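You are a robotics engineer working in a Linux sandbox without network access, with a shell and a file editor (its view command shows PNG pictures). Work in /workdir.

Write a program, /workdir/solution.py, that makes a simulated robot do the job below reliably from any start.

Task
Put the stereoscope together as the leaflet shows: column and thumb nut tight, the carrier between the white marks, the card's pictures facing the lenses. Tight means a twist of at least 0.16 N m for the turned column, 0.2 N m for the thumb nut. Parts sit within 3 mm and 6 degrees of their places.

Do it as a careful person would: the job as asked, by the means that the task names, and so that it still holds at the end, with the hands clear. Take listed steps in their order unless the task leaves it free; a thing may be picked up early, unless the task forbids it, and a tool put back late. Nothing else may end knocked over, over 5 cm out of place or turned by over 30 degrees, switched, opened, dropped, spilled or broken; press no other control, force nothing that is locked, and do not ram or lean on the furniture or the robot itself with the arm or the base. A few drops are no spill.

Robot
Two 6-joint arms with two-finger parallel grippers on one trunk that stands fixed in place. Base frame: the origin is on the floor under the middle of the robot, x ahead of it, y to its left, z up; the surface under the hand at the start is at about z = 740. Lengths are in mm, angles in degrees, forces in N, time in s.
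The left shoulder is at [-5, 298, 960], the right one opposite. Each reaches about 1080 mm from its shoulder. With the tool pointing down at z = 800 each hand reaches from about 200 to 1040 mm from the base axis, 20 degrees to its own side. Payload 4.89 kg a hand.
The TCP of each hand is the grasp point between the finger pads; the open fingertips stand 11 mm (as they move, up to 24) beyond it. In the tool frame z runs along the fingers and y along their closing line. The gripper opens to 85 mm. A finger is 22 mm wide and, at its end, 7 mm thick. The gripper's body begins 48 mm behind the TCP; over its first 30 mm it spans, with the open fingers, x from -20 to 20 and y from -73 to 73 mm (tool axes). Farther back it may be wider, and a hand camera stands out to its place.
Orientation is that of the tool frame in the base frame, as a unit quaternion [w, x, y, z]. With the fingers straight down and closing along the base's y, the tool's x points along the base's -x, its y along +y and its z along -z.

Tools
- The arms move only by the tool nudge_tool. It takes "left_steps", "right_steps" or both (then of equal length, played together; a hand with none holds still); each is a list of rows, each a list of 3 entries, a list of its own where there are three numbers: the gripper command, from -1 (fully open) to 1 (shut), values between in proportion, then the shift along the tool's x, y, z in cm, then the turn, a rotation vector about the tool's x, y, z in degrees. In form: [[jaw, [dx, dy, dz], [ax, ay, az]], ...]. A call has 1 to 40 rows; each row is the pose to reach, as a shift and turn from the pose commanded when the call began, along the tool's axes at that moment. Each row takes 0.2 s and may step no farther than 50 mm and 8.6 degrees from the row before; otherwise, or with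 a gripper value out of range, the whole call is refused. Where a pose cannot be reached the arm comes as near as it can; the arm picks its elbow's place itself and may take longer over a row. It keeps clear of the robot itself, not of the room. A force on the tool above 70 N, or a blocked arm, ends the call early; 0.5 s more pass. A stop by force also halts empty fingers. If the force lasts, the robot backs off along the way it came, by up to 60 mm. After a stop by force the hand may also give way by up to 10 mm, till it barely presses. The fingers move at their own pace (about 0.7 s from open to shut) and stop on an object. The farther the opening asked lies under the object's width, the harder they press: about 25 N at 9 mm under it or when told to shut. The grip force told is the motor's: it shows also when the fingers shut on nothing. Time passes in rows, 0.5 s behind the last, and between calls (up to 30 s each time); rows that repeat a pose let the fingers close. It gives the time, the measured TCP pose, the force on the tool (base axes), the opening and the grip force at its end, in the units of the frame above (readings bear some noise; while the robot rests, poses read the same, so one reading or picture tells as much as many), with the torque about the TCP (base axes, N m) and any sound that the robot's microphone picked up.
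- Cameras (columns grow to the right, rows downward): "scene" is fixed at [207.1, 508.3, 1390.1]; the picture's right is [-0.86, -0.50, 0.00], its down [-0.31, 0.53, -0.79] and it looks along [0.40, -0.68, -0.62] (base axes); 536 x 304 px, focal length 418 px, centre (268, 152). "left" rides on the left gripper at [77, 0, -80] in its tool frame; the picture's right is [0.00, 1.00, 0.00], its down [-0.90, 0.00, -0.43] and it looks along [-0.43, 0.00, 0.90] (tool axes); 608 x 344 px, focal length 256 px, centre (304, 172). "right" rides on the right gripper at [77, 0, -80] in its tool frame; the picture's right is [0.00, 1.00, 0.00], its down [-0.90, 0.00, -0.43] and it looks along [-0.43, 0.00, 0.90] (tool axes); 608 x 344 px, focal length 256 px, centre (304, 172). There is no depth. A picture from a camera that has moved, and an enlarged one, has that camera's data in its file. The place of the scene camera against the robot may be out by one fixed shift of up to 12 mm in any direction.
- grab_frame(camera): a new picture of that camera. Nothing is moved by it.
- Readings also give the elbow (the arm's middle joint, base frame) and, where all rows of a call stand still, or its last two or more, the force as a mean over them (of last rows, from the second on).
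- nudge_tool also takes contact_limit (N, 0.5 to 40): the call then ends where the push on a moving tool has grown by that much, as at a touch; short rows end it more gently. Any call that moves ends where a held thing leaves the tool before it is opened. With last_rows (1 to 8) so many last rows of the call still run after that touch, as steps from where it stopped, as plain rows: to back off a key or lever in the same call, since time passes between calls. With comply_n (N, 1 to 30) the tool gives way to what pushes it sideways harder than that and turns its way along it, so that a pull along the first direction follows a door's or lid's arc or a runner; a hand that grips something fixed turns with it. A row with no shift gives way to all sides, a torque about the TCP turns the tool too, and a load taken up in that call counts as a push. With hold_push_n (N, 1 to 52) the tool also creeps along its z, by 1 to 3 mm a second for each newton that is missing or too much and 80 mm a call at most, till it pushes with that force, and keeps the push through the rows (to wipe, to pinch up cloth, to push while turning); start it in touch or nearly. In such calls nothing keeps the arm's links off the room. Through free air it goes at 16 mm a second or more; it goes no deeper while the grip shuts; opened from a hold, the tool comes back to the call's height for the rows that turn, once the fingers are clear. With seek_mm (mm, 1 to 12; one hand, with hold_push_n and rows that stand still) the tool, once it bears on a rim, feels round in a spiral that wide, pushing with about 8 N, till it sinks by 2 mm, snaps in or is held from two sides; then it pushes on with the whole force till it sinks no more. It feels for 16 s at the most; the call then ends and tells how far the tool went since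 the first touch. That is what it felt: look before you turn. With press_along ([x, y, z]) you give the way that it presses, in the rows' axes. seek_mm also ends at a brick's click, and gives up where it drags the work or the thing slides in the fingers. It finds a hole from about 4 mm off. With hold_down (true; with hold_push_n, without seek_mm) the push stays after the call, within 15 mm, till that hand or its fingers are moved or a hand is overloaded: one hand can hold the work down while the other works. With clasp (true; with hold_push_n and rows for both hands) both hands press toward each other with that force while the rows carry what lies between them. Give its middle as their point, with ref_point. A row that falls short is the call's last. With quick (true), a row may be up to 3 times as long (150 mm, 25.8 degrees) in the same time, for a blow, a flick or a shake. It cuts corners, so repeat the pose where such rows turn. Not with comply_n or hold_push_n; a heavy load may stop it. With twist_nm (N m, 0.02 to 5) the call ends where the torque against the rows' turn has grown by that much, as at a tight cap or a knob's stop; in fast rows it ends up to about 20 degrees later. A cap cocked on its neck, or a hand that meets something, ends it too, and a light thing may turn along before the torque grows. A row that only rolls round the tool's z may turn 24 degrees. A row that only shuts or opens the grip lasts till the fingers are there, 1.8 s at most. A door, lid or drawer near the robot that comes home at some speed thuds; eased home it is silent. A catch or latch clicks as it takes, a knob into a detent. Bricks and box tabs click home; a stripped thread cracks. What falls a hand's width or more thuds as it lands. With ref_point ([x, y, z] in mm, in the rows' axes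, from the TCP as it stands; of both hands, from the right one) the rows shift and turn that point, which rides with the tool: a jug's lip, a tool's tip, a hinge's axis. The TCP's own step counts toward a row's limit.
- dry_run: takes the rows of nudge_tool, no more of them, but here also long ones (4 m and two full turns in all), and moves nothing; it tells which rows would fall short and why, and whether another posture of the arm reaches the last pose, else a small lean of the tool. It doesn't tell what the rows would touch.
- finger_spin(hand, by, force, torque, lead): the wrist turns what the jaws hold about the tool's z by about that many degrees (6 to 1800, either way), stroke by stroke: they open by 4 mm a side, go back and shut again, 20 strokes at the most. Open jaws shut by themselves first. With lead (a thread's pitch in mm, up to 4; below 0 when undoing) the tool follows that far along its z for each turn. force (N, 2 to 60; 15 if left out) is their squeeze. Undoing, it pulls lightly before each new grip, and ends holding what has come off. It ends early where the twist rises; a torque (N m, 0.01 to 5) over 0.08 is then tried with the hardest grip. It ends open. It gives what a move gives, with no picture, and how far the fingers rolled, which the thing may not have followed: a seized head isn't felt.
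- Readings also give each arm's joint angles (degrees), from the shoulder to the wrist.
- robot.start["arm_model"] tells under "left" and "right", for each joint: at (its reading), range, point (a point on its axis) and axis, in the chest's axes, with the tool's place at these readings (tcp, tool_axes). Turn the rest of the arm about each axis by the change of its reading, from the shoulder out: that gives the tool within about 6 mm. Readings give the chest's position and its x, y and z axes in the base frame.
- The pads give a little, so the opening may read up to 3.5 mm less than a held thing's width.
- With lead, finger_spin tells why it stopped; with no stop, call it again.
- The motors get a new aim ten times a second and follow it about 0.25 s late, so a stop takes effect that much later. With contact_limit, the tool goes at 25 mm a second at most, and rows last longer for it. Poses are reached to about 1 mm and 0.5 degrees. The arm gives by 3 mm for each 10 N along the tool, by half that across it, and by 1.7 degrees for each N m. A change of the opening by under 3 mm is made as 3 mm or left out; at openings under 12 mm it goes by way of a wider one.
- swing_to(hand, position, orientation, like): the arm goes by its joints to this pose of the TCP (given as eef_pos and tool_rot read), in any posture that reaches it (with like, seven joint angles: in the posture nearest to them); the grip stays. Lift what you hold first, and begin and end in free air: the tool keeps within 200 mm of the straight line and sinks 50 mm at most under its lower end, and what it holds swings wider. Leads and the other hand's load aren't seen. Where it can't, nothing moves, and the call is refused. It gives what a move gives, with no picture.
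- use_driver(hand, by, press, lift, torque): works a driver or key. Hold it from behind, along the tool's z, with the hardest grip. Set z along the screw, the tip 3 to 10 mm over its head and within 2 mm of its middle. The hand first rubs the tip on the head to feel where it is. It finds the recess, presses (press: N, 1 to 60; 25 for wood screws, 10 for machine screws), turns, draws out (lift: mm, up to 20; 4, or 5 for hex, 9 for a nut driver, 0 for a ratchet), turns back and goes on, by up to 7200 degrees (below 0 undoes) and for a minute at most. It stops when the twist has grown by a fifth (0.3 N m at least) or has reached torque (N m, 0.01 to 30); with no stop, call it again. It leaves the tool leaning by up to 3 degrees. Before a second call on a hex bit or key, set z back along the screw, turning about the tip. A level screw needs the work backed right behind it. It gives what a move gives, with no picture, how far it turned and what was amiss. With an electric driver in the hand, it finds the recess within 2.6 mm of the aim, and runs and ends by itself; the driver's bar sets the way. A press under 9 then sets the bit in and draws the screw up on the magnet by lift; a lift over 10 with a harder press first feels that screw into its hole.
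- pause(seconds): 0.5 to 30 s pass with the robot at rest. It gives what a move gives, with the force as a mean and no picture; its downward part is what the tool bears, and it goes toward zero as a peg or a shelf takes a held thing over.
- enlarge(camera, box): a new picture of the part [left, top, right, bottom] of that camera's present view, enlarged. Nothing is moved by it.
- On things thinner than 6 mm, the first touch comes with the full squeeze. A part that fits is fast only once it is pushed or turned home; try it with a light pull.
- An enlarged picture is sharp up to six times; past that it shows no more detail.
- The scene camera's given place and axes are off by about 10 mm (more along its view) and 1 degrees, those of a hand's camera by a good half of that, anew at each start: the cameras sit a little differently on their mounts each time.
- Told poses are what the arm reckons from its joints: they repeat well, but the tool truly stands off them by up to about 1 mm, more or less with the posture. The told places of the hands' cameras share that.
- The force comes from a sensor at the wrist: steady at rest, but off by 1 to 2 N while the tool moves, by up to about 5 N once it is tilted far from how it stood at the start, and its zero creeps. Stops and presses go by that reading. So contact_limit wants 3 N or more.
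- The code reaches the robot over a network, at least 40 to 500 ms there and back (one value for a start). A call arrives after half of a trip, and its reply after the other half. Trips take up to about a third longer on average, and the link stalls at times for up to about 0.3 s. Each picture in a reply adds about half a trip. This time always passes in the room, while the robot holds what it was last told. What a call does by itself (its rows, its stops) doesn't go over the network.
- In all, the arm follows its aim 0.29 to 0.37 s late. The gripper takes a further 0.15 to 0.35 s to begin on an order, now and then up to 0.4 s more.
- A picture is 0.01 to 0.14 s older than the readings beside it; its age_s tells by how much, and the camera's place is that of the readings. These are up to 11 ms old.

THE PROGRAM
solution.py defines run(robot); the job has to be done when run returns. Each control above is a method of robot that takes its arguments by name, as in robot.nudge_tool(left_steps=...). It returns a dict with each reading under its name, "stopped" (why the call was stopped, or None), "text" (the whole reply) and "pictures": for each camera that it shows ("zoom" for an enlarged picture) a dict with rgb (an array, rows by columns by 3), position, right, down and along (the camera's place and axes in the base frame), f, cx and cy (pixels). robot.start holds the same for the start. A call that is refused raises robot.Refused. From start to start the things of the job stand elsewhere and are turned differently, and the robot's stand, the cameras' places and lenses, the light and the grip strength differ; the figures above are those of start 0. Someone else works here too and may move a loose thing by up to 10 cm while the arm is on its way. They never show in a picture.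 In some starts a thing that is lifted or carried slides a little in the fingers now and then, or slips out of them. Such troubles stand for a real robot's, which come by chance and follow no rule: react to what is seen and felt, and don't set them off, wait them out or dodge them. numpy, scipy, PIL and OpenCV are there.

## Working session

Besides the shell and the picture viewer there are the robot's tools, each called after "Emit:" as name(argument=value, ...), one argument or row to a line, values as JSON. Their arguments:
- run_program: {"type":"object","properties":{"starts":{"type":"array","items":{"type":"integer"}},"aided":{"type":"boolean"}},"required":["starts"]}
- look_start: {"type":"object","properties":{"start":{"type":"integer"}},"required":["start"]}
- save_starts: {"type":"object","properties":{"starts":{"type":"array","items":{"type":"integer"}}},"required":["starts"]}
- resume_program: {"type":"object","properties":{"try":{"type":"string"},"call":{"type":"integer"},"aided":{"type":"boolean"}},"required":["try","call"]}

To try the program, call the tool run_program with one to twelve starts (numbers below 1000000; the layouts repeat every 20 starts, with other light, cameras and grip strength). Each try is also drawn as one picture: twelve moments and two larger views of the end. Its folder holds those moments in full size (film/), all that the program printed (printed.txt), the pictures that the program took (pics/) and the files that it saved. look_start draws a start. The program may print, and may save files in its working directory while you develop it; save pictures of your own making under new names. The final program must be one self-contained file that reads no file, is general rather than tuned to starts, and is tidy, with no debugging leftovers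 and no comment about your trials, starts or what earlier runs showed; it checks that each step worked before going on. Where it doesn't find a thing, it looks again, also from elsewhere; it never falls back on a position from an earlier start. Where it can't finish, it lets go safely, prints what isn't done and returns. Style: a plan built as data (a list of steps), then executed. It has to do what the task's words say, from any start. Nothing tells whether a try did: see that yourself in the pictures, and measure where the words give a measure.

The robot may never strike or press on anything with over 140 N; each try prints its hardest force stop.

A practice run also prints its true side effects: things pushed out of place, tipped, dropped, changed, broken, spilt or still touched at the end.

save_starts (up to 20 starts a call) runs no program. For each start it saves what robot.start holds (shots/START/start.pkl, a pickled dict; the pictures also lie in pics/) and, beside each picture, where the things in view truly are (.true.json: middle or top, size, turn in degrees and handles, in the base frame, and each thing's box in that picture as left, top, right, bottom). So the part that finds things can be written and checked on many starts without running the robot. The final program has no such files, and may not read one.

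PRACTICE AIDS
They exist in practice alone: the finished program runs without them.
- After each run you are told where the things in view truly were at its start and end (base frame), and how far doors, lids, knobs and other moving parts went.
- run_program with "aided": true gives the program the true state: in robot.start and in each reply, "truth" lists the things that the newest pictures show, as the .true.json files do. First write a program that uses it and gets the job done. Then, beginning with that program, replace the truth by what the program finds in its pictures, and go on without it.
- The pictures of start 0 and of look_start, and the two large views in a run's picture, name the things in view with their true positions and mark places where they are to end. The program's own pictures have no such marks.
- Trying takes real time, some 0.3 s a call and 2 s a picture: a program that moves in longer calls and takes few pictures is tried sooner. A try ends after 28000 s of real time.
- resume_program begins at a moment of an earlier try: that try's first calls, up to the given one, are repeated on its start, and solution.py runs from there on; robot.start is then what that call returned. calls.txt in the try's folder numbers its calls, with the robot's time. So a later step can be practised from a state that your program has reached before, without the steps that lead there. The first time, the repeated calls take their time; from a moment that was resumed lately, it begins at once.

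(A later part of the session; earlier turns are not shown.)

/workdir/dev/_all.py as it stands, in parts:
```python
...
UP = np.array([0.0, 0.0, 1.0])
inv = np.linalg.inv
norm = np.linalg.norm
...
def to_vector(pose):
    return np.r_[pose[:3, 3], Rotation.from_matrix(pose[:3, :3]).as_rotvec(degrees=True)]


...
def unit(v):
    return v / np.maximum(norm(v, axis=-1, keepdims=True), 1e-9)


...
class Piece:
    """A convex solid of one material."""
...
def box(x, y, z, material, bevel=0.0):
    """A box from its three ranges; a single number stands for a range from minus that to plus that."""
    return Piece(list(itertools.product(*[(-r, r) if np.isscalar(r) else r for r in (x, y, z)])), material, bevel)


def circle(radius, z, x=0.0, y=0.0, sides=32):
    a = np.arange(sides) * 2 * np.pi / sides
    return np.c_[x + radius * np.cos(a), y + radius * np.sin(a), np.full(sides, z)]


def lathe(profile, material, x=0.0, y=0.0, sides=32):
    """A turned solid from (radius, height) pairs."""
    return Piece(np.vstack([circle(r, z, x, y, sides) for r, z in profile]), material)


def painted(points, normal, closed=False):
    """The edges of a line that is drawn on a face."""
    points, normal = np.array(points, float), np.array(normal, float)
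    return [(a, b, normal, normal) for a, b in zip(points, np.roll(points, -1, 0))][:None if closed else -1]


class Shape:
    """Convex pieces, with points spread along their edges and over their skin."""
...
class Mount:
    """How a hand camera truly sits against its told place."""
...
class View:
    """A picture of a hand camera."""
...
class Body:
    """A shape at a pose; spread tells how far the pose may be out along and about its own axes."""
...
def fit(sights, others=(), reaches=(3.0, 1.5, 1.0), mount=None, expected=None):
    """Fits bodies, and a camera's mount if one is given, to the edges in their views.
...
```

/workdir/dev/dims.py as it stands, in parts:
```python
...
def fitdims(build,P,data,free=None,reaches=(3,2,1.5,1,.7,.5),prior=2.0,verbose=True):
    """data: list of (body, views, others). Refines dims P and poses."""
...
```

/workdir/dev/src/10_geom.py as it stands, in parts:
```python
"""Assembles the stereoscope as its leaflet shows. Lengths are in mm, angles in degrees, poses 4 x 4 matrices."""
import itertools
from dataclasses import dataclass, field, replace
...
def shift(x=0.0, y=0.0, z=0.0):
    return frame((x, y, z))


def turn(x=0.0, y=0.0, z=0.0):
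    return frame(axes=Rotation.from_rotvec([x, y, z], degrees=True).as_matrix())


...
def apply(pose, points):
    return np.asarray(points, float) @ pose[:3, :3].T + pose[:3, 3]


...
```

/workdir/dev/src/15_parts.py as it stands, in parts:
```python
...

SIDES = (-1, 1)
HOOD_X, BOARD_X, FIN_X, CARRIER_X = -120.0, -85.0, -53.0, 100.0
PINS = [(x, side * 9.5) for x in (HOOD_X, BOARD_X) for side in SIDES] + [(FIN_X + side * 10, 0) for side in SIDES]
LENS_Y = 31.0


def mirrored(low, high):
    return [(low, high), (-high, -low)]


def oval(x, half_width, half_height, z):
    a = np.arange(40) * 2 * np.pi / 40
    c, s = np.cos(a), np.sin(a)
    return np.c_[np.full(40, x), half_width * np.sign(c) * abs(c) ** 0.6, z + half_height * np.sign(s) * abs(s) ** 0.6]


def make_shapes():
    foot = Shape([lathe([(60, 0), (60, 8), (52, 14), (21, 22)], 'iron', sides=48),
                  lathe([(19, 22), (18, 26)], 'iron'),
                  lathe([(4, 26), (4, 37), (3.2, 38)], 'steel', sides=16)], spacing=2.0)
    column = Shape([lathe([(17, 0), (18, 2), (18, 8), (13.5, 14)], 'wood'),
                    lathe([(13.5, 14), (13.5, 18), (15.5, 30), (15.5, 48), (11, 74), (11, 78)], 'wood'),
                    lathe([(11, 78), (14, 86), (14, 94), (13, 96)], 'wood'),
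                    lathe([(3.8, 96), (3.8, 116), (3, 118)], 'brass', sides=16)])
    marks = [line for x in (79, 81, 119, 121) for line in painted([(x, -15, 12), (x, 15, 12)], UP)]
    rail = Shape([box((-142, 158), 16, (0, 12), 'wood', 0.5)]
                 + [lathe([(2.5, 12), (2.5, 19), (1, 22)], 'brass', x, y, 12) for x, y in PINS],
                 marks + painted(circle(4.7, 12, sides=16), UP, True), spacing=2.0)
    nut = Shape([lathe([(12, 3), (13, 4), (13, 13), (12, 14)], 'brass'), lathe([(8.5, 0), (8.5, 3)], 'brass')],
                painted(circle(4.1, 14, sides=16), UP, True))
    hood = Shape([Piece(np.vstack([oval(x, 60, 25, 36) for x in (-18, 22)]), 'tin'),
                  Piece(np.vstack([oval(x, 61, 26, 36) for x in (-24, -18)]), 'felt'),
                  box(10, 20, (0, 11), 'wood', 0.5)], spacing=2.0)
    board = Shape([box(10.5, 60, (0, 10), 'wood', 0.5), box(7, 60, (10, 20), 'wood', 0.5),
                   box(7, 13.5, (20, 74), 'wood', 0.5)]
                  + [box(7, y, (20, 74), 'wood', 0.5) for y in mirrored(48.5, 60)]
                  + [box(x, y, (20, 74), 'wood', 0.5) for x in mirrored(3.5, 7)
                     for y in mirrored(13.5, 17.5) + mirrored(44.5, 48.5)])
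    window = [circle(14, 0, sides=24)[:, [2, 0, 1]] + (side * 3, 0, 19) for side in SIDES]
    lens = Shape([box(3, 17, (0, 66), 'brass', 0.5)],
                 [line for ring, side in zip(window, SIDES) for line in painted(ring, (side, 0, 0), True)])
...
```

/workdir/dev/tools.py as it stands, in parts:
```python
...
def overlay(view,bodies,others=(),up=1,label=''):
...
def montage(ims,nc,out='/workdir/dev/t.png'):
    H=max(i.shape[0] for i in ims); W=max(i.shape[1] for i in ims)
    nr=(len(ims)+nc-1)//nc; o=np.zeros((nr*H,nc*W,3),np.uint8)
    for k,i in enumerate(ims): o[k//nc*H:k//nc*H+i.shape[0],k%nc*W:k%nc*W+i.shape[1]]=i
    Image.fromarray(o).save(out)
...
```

View /workdir/dev/t.png

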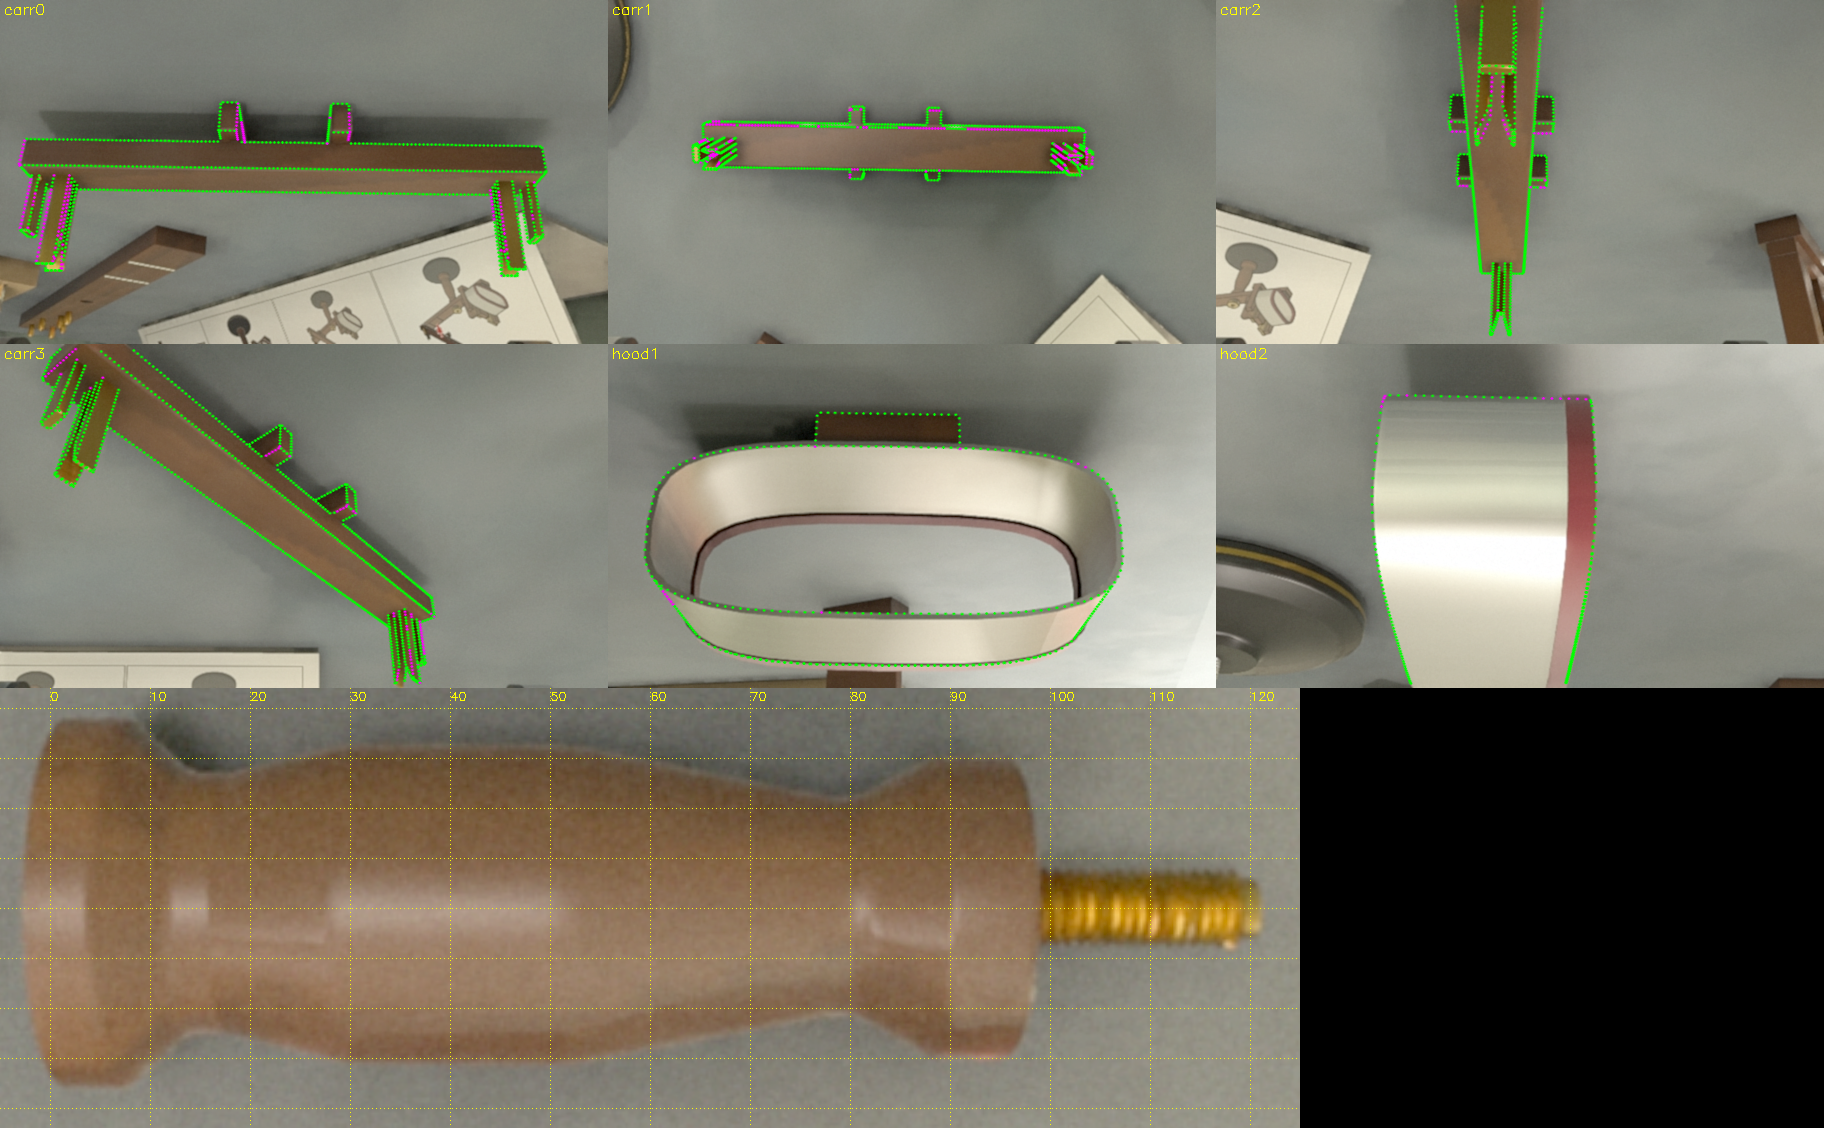

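```bash
cd /workdir; python3 - <<'E'
s=open('dev/src/15_parts.py').read()
a=s.index('SIDES = ');
new='''SIDES = (-1, 1)
HOOD_X, BOARD_X, FIN_X, CARRIER_X = -118.0, -85.0, -53.0, 100.0
PINS = [(x, side * 9.0) for x in (HOOD_X, BOARD_X) for side in SIDES] + [(FIN_X + side * 10, 0) for side in SIDES]
LENS_Y = 31.0


def mirrored(low, high):
    return [(low, high), (-high, -low)]


def oval(x, half_width, half_height):
    a = np.arange(40) * 2 * np.pi / 40
    c, s = np.cos(a).round(9), np.sin(a).round(9)
    return np.c_[np.full(40, x), half_width * np.sign(c) * abs(c) ** 0.55, 37 + half_height * np.sign(s) * abs(s) ** 0.55]


def make_shapes():
    foot = Shape([lathe([(59.5, 0), (59.5, 11), (51, 16), (21, 24)], 'iron', sides=48),
                  lathe([(19, 24), (18, 26)], 'iron'),
                  lathe([(4, 26), (4, 37), (3.2, 38)], 'steel', sides=16)], spacing=2.0)
    column = Shape([lathe([(18.3, 0), (18.3, 7), (13, 13)], 'wood'),
                    lathe([(13, 13), (13, 16), (16, 29), (16, 51), (10.7, 78)], 'wood'),
                    lathe([(10.7, 78), (15, 87), (15, 95)], 'wood'),
                    lathe([(3.8, 95), (3.8, 117), (3, 118)], 'brass', sides=16)])
    marks = [line for x in (79, 81, 119, 121) for line in painted([(x, -15, 12), (x, 15, 12)], UP)]
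    rail = Shape([box((-140, 160), 16, (0, 12), 'wood', 0.5)]
                 + [lathe([(2.3, 12), (2.3, 19), (1.3, 22)], 'brass', x, y, 12) for x, y in PINS],
                 marks + painted(circle(4.5, 12, sides=16), UP, True), spacing=2.0)
    nut = Shape([lathe([(13.3, 3), (13.3, 13), (12.5, 14)], 'brass'), lathe([(9, 0), (9, 3)], 'brass')],
                painted(circle(4.2, 14, sides=16), UP, True))
    hood = Shape([Piece(np.vstack([oval(x, 61, 24.5) for x in (-17.5, 23.5)]), 'tin'),
                  Piece(np.vstack([oval(x, 61, 24.5) for x in (-23.5, -17.5)]), 'felt'),
                  box(20, 20, (0, 13), 'wood', 0.5)], spacing=2.0)
    board = Shape([box(10.5, 60, (0, 12), 'wood', 0.5), box(7, 60, (12, 20), 'wood', 0.5),
                   box(7, 13.5, (20, 74), 'wood', 0.5)]
                  + [box(7, y, (20, 74), 'wood', 0.5) for y in mirrored(48.5, 60)]
                  + [box(x, y, (20, 74), 'wood', 0.3) for x in mirrored(3.5, 7)
                     for y in mirrored(13.5, 17.5) + mirrored(44.5, 48.5)])
    window = [circle(12.8, 0, sides=24)[:, [2, 0, 1]] + (side * 3, 0, 19) for side in SIDES]
    lens = Shape([box(3, 17, (0, 66), 'brass', 0.5)],
                 [line for ring, side in zip(window, SIDES) for line in painted(ring, (side, 0, 0), True)])
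    arch = [(side * (7 + 12 * np.cos(a)), y, 48 + 12 * np.sin(a))
            for side in SIDES for y in (-3, 3) for a in np.linspace(0, np.pi / 2, 7)]
    fin = Shape([box(19, 9, (0, 12), 'wood', 0.5),
                 Piece(arch + list(itertools.product((-19, 19), (-3, 3), [12])), 'wood', 0.5)])
    clip = [(1.5, 24), (4.4, 24), (4.4, 58), (4, 58), (1.5, 50)]
    carrier = Shape([box(11, 96, (12, 24), 'wood', 0.8)]
                    + [box(19, y, (0, 12), 'wood', 0.8) for y in mirrored(17, 24)]
                    + [Piece([(side * x, y, z) for x, z in clip for y in ys], 'brass')
                       for side in SIDES for ys in mirrored(79.5, 85.5)]
                    + [box(4, y, (24, 46), 'brass') for y in mirrored(91, 94)], spacing=2.0)
    card = Shape([box(0.8, 89, (0, 89), 'card')], spacing=2.5)
    holder = Shape([box(52, 98, (0, 16), 'beech')], spacing=3.0)
    return dict(foot=foot, column=column, rail=rail, nut=nut, hood=hood, board=board, lens=lens, fin=fin,
                carrier=carrier, card=card, holder=holder)


SHAPES = make_shapes()

'''
open('dev/src/15_parts.py','w').write(s[:a]+new)
E
cat > dev/t3.py <<'E'
exec(open('dev/tools.py').read()); exec(open('dev/dims.py').read())
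M=Mount(); M.pose=pickle.load(open('dev/cal1.pkl','rb'))[0]['right']
ims=[]
for n in (0,50,100,150,175,200):
    p=pickle.load(open(f'runs/006_start0/fing{n}.pkl','rb')); v=View(p,M); o=p['read']['right_opening']; h=o/2
    tip=11+np.sqrt(57.15**2-(h-5.1)**2)-43.2
    def b_pad(h,th,w,t,l,rub):
        ps=[Piece([(s*x,q*y,z) for s in SIDES for y in (h,h+th) for x,z in ((w,t-l),(w,t-3),(w-.9,t-.9),(w-3,t))],'pad') for q in SIDES]
        return Shape(ps,[l_ for q in SIDES for l_ in painted([(w,q*(h+rub),t-l),(w,q*(h+rub),t-3)],(1,0,0))],spacing=1.)
    b=Body(None,v.tool.copy(),(.01,.3,.01,.01,.01,.3))
    print(o,round(tip,2),end=' ')
    fitdims(b_pad,dict(h=max(h,.2),th=7.3,w=11,t=tip,l=37.5,rub=1.),[(b,[v],[])],free=['h','th','w','t','l'],reaches=(2,1.5,1,.7,.5))
    print('    ',to_vector(inv(v.tool)@b.pose))
    ims.append(overlay(v,[b]))
montage(ims,3)
def ik(T):
    z=T[:3,2]; W=T[:3,3]-242*z-(60,-420,960); r=norm(W[:2]); q1=np.arctan2(W[1],W[0])-np.arcsin(134/r)
    u=np.array([np.cos(q1),np.sin(q1),0]); n=np.array([-np.sin(q1),np.cos(q1),0]); a=unit(np.cross(z,n))
    return W-100*a-127*n+(60,-420,960),n,a
for nm in ('lens1','lens2','hold2'):
    v=View(pickle.load(open(f'runs/005_start0/{nm}.pkl','rb')),M); print(nm,*ik(v.tool))
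E
python3 dev/t3.py
```

```text
85.1 10.97 h=42.69(0.06) th=6.80(0.14) w=10.82(0.11) t=10.98(0.22) l=36.86(0.30)
     [ 0.   -0.08  0.   -0.   -0.   -0.12]
64.0 18.22 h=32.19(0.05) th=6.80(0.10) w=10.77(0.10) t=17.96(0.23) l=36.99(0.24)
     [ 0.    0.02 -0.   -0.   -0.    0.1 ]
42.2 22.66 h=21.20(0.05) th=6.73(0.10) w=10.80(0.13) t=22.19(0.32) l=36.87(0.33)
     [-0.    0.01 -0.   -0.   -0.    0.05]
21.1 24.69 h=10.66(0.05) th=6.68(0.09) w=10.88(0.15) t=23.97(0.40) l=36.76(0.42)
     [-0.    0.03 -0.   -0.   -0.    0.04]
10.0 24.95 h=5.57(0.06) th=6.26(0.09) w=10.82(0.20) t=24.03(0.48) l=36.55(0.50)
     [ 0.   -0.17 -0.    0.   -0.    1.1 ]
0.0 24.72 h=-0.31(0.10) th=6.12(0.12) w=10.77(0.19) t=23.69(0.55) l=36.60(0.56)
     [-0.    0.04 -0.   -0.   -0.    0.05]
lens1 [ 581.46 -540.83 1226.31] [0.24 0.97 0.  ] [ 0.94 -0.23 -0.25]
lens2 [ 559.31 -531.49 1230.68] [0.23 0.97 0.  ] [ 0.96 -0.23 -0.19]
hold2 [ 571.79 -532.71 1202.71] [0.23 0.97 0.  ] [ 0.97 -0.23 -0.1 ]
```

View /workdir/dev/t.png

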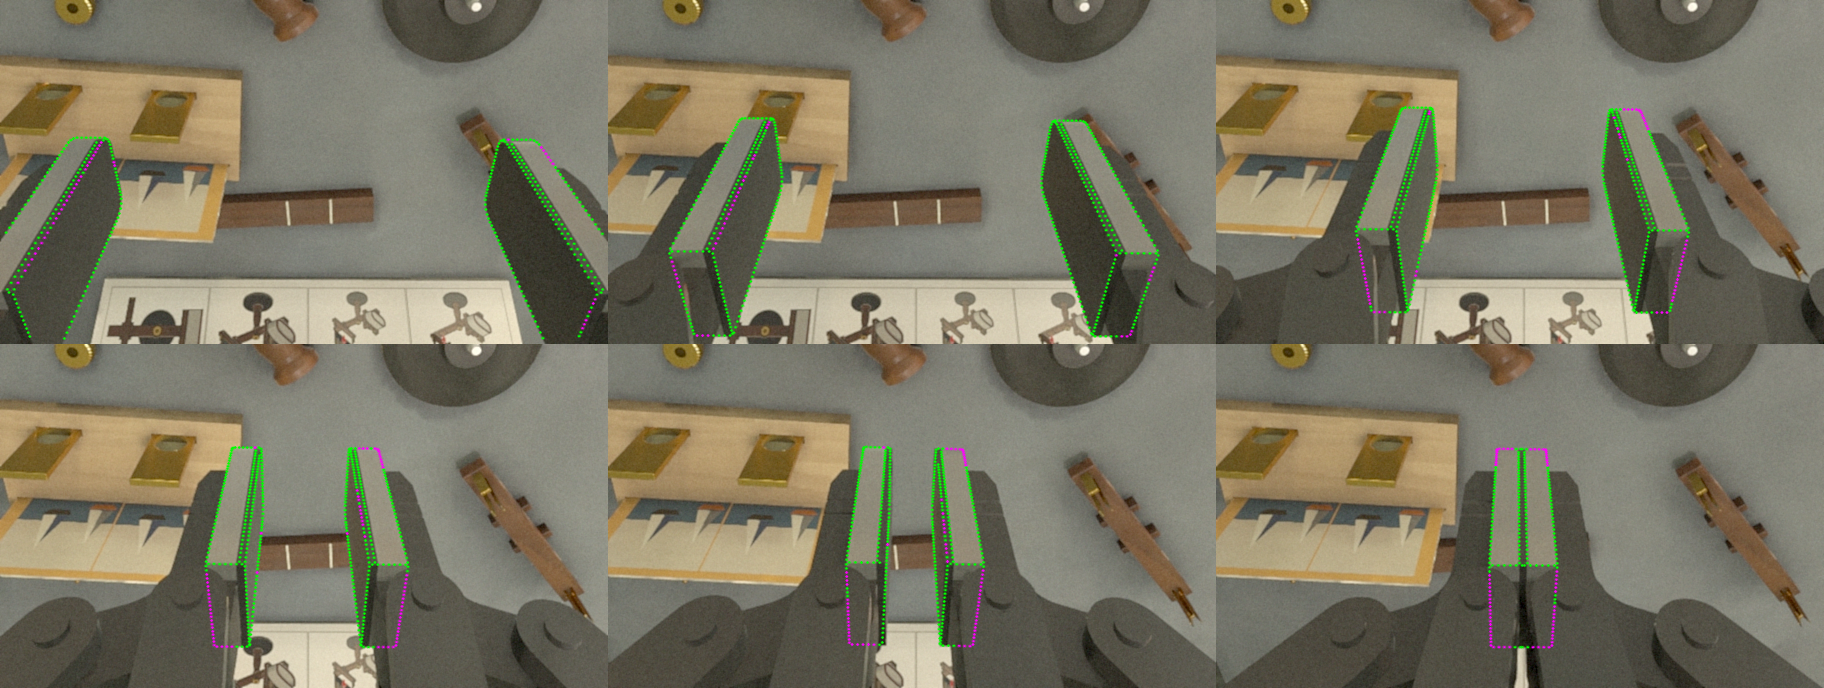

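```bash
cd /workdir; cat > dev/src/25_hand.py <<'E'
# ----------------------------------------------------------------------------------------------------------------
# The gripper and the arm
# ----------------------------------------------------------------------------------------------------------------

WIDEST = 85.0
DOWN = turn(y=180)


def fingertip(opening):
    """How far the fingertips stand beyond the TCP."""
    return 11 + 0.955 * (np.sqrt(57.15 ** 2 - (opening / 2 - 5.1) ** 2) - 43.2)


def pad_shape(opening):
    half, tip = opening / 2 + 0.1, fingertip(opening)
    profile = [(10.85, tip - 37), (10.85, tip - 3), (9.95, tip - 0.9), (7.85, tip)]
    pads = [Piece([(a * x, side * y, z) for a in SIDES for y in (half, half + 6.8) for x, z in profile], 'pad')
            for side in SIDES]
    return Shape(pads, spacing=1.0)


@functools.cache
def finger_shape(opening):
    """The fingers and their links, as far as they block the camera's view."""
    half, tip = opening / 2, fingertip(opening)
    pieces = []
    for side in SIDES:
        pieces += [box(11.5, (side * (half - 0.3), side * (half + 8)), (tip - 38, tip + 0.7), 'pad'),
                   box(8.5, (side * (half + 7), side * (half + 15)), (tip - 38, tip - 4), 'pad'),
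                   Piece([(a * x, side * y, z) for a in SIDES for x, y, z in (
                       (15, half, tip - 38), (15, half + 17, tip - 34), (15, half + 36, tip - 42),
                       (15, 76, -66), (20, half, tip - 44), (20, 5, -78))], 'pad')]
    return Shape(pieces, spacing=50)


E
sed -i 's/^import itertools/import functools\nimport itertools/' dev/src/10_geom.py
cat > dev/t4.py <<'E'
exec(open('dev/tools.py').read())
ref=pickle.load(open('dev/cal1.pkl','rb'))[0]['right']; print(to_vector(ref))
for ns in ((0,),(50,),(100,),(0,100),(0,50,100),(0,50,100,150)):
    M=Mount(); S=[]
    for n in ns:
        p=pickle.load(open(f'runs/006_start0/fing{n}.pkl','rb')); v=View(p,M)
        S.append((Body(pad_shape(p['read']['right_opening']),v.tool.copy(),(.01,.05,.02,.01,.01,.02)),[v]))
    # all bodies share the same place: fit them in turn without occluding each other
    for b,vs in S: b.shape.hides_=b.shape.hides
    import copy
    for i,(b,vs) in enumerate(S):
        off=shift(0,0,0)@shift(5000*i,0,0); b.pose=off@b.pose; vs[0].told=off@vs[0].told
    print(ns,fit(S,reaches=(14,10,7,5,3,2,1.5,1,.7),mount=M),to_vector(M.pose), 'err at 200:',apply(inv(ref)@M.pose,[0,0,200.])-[0,0,200])
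E
python3 dev/t4.py
```

```text
[-1.78 -2.01  9.45 -0.15  0.79 -0.54]
(0,) [0.81] [-0.35 -1.49  9.12  0.13  0.21 -0.19] err at 200: [-0.58 -0.42 -0.32]
(50,) [0.83] [-0.87 -1.5   9.31  0.12  0.37 -0.32] err at 200: [-0.54 -0.42 -0.13]
(100,) [0.77] [-1.14 -1.64  8.94  0.1   0.5  -0.34] err at 200: [-0.36 -0.5  -0.5 ]
(0, 100) [0.81 0.77] [-1.28 -1.5   9.13  0.15  0.55 -0.45] err at 200: [-0.32 -0.52 -0.31]
(0, 50, 100) [0.82 0.83 0.76] [-1.39 -1.54  9.25  0.12  0.59 -0.49] err at 200: [-0.29 -0.46 -0.2 ]
(0, 50, 100, 150) [0.82 0.83 0.76 0.7 ] [-1.52 -1.5   9.22  0.15  0.64 -0.53] err at 200: [-0.25 -0.53 -0.23]
```

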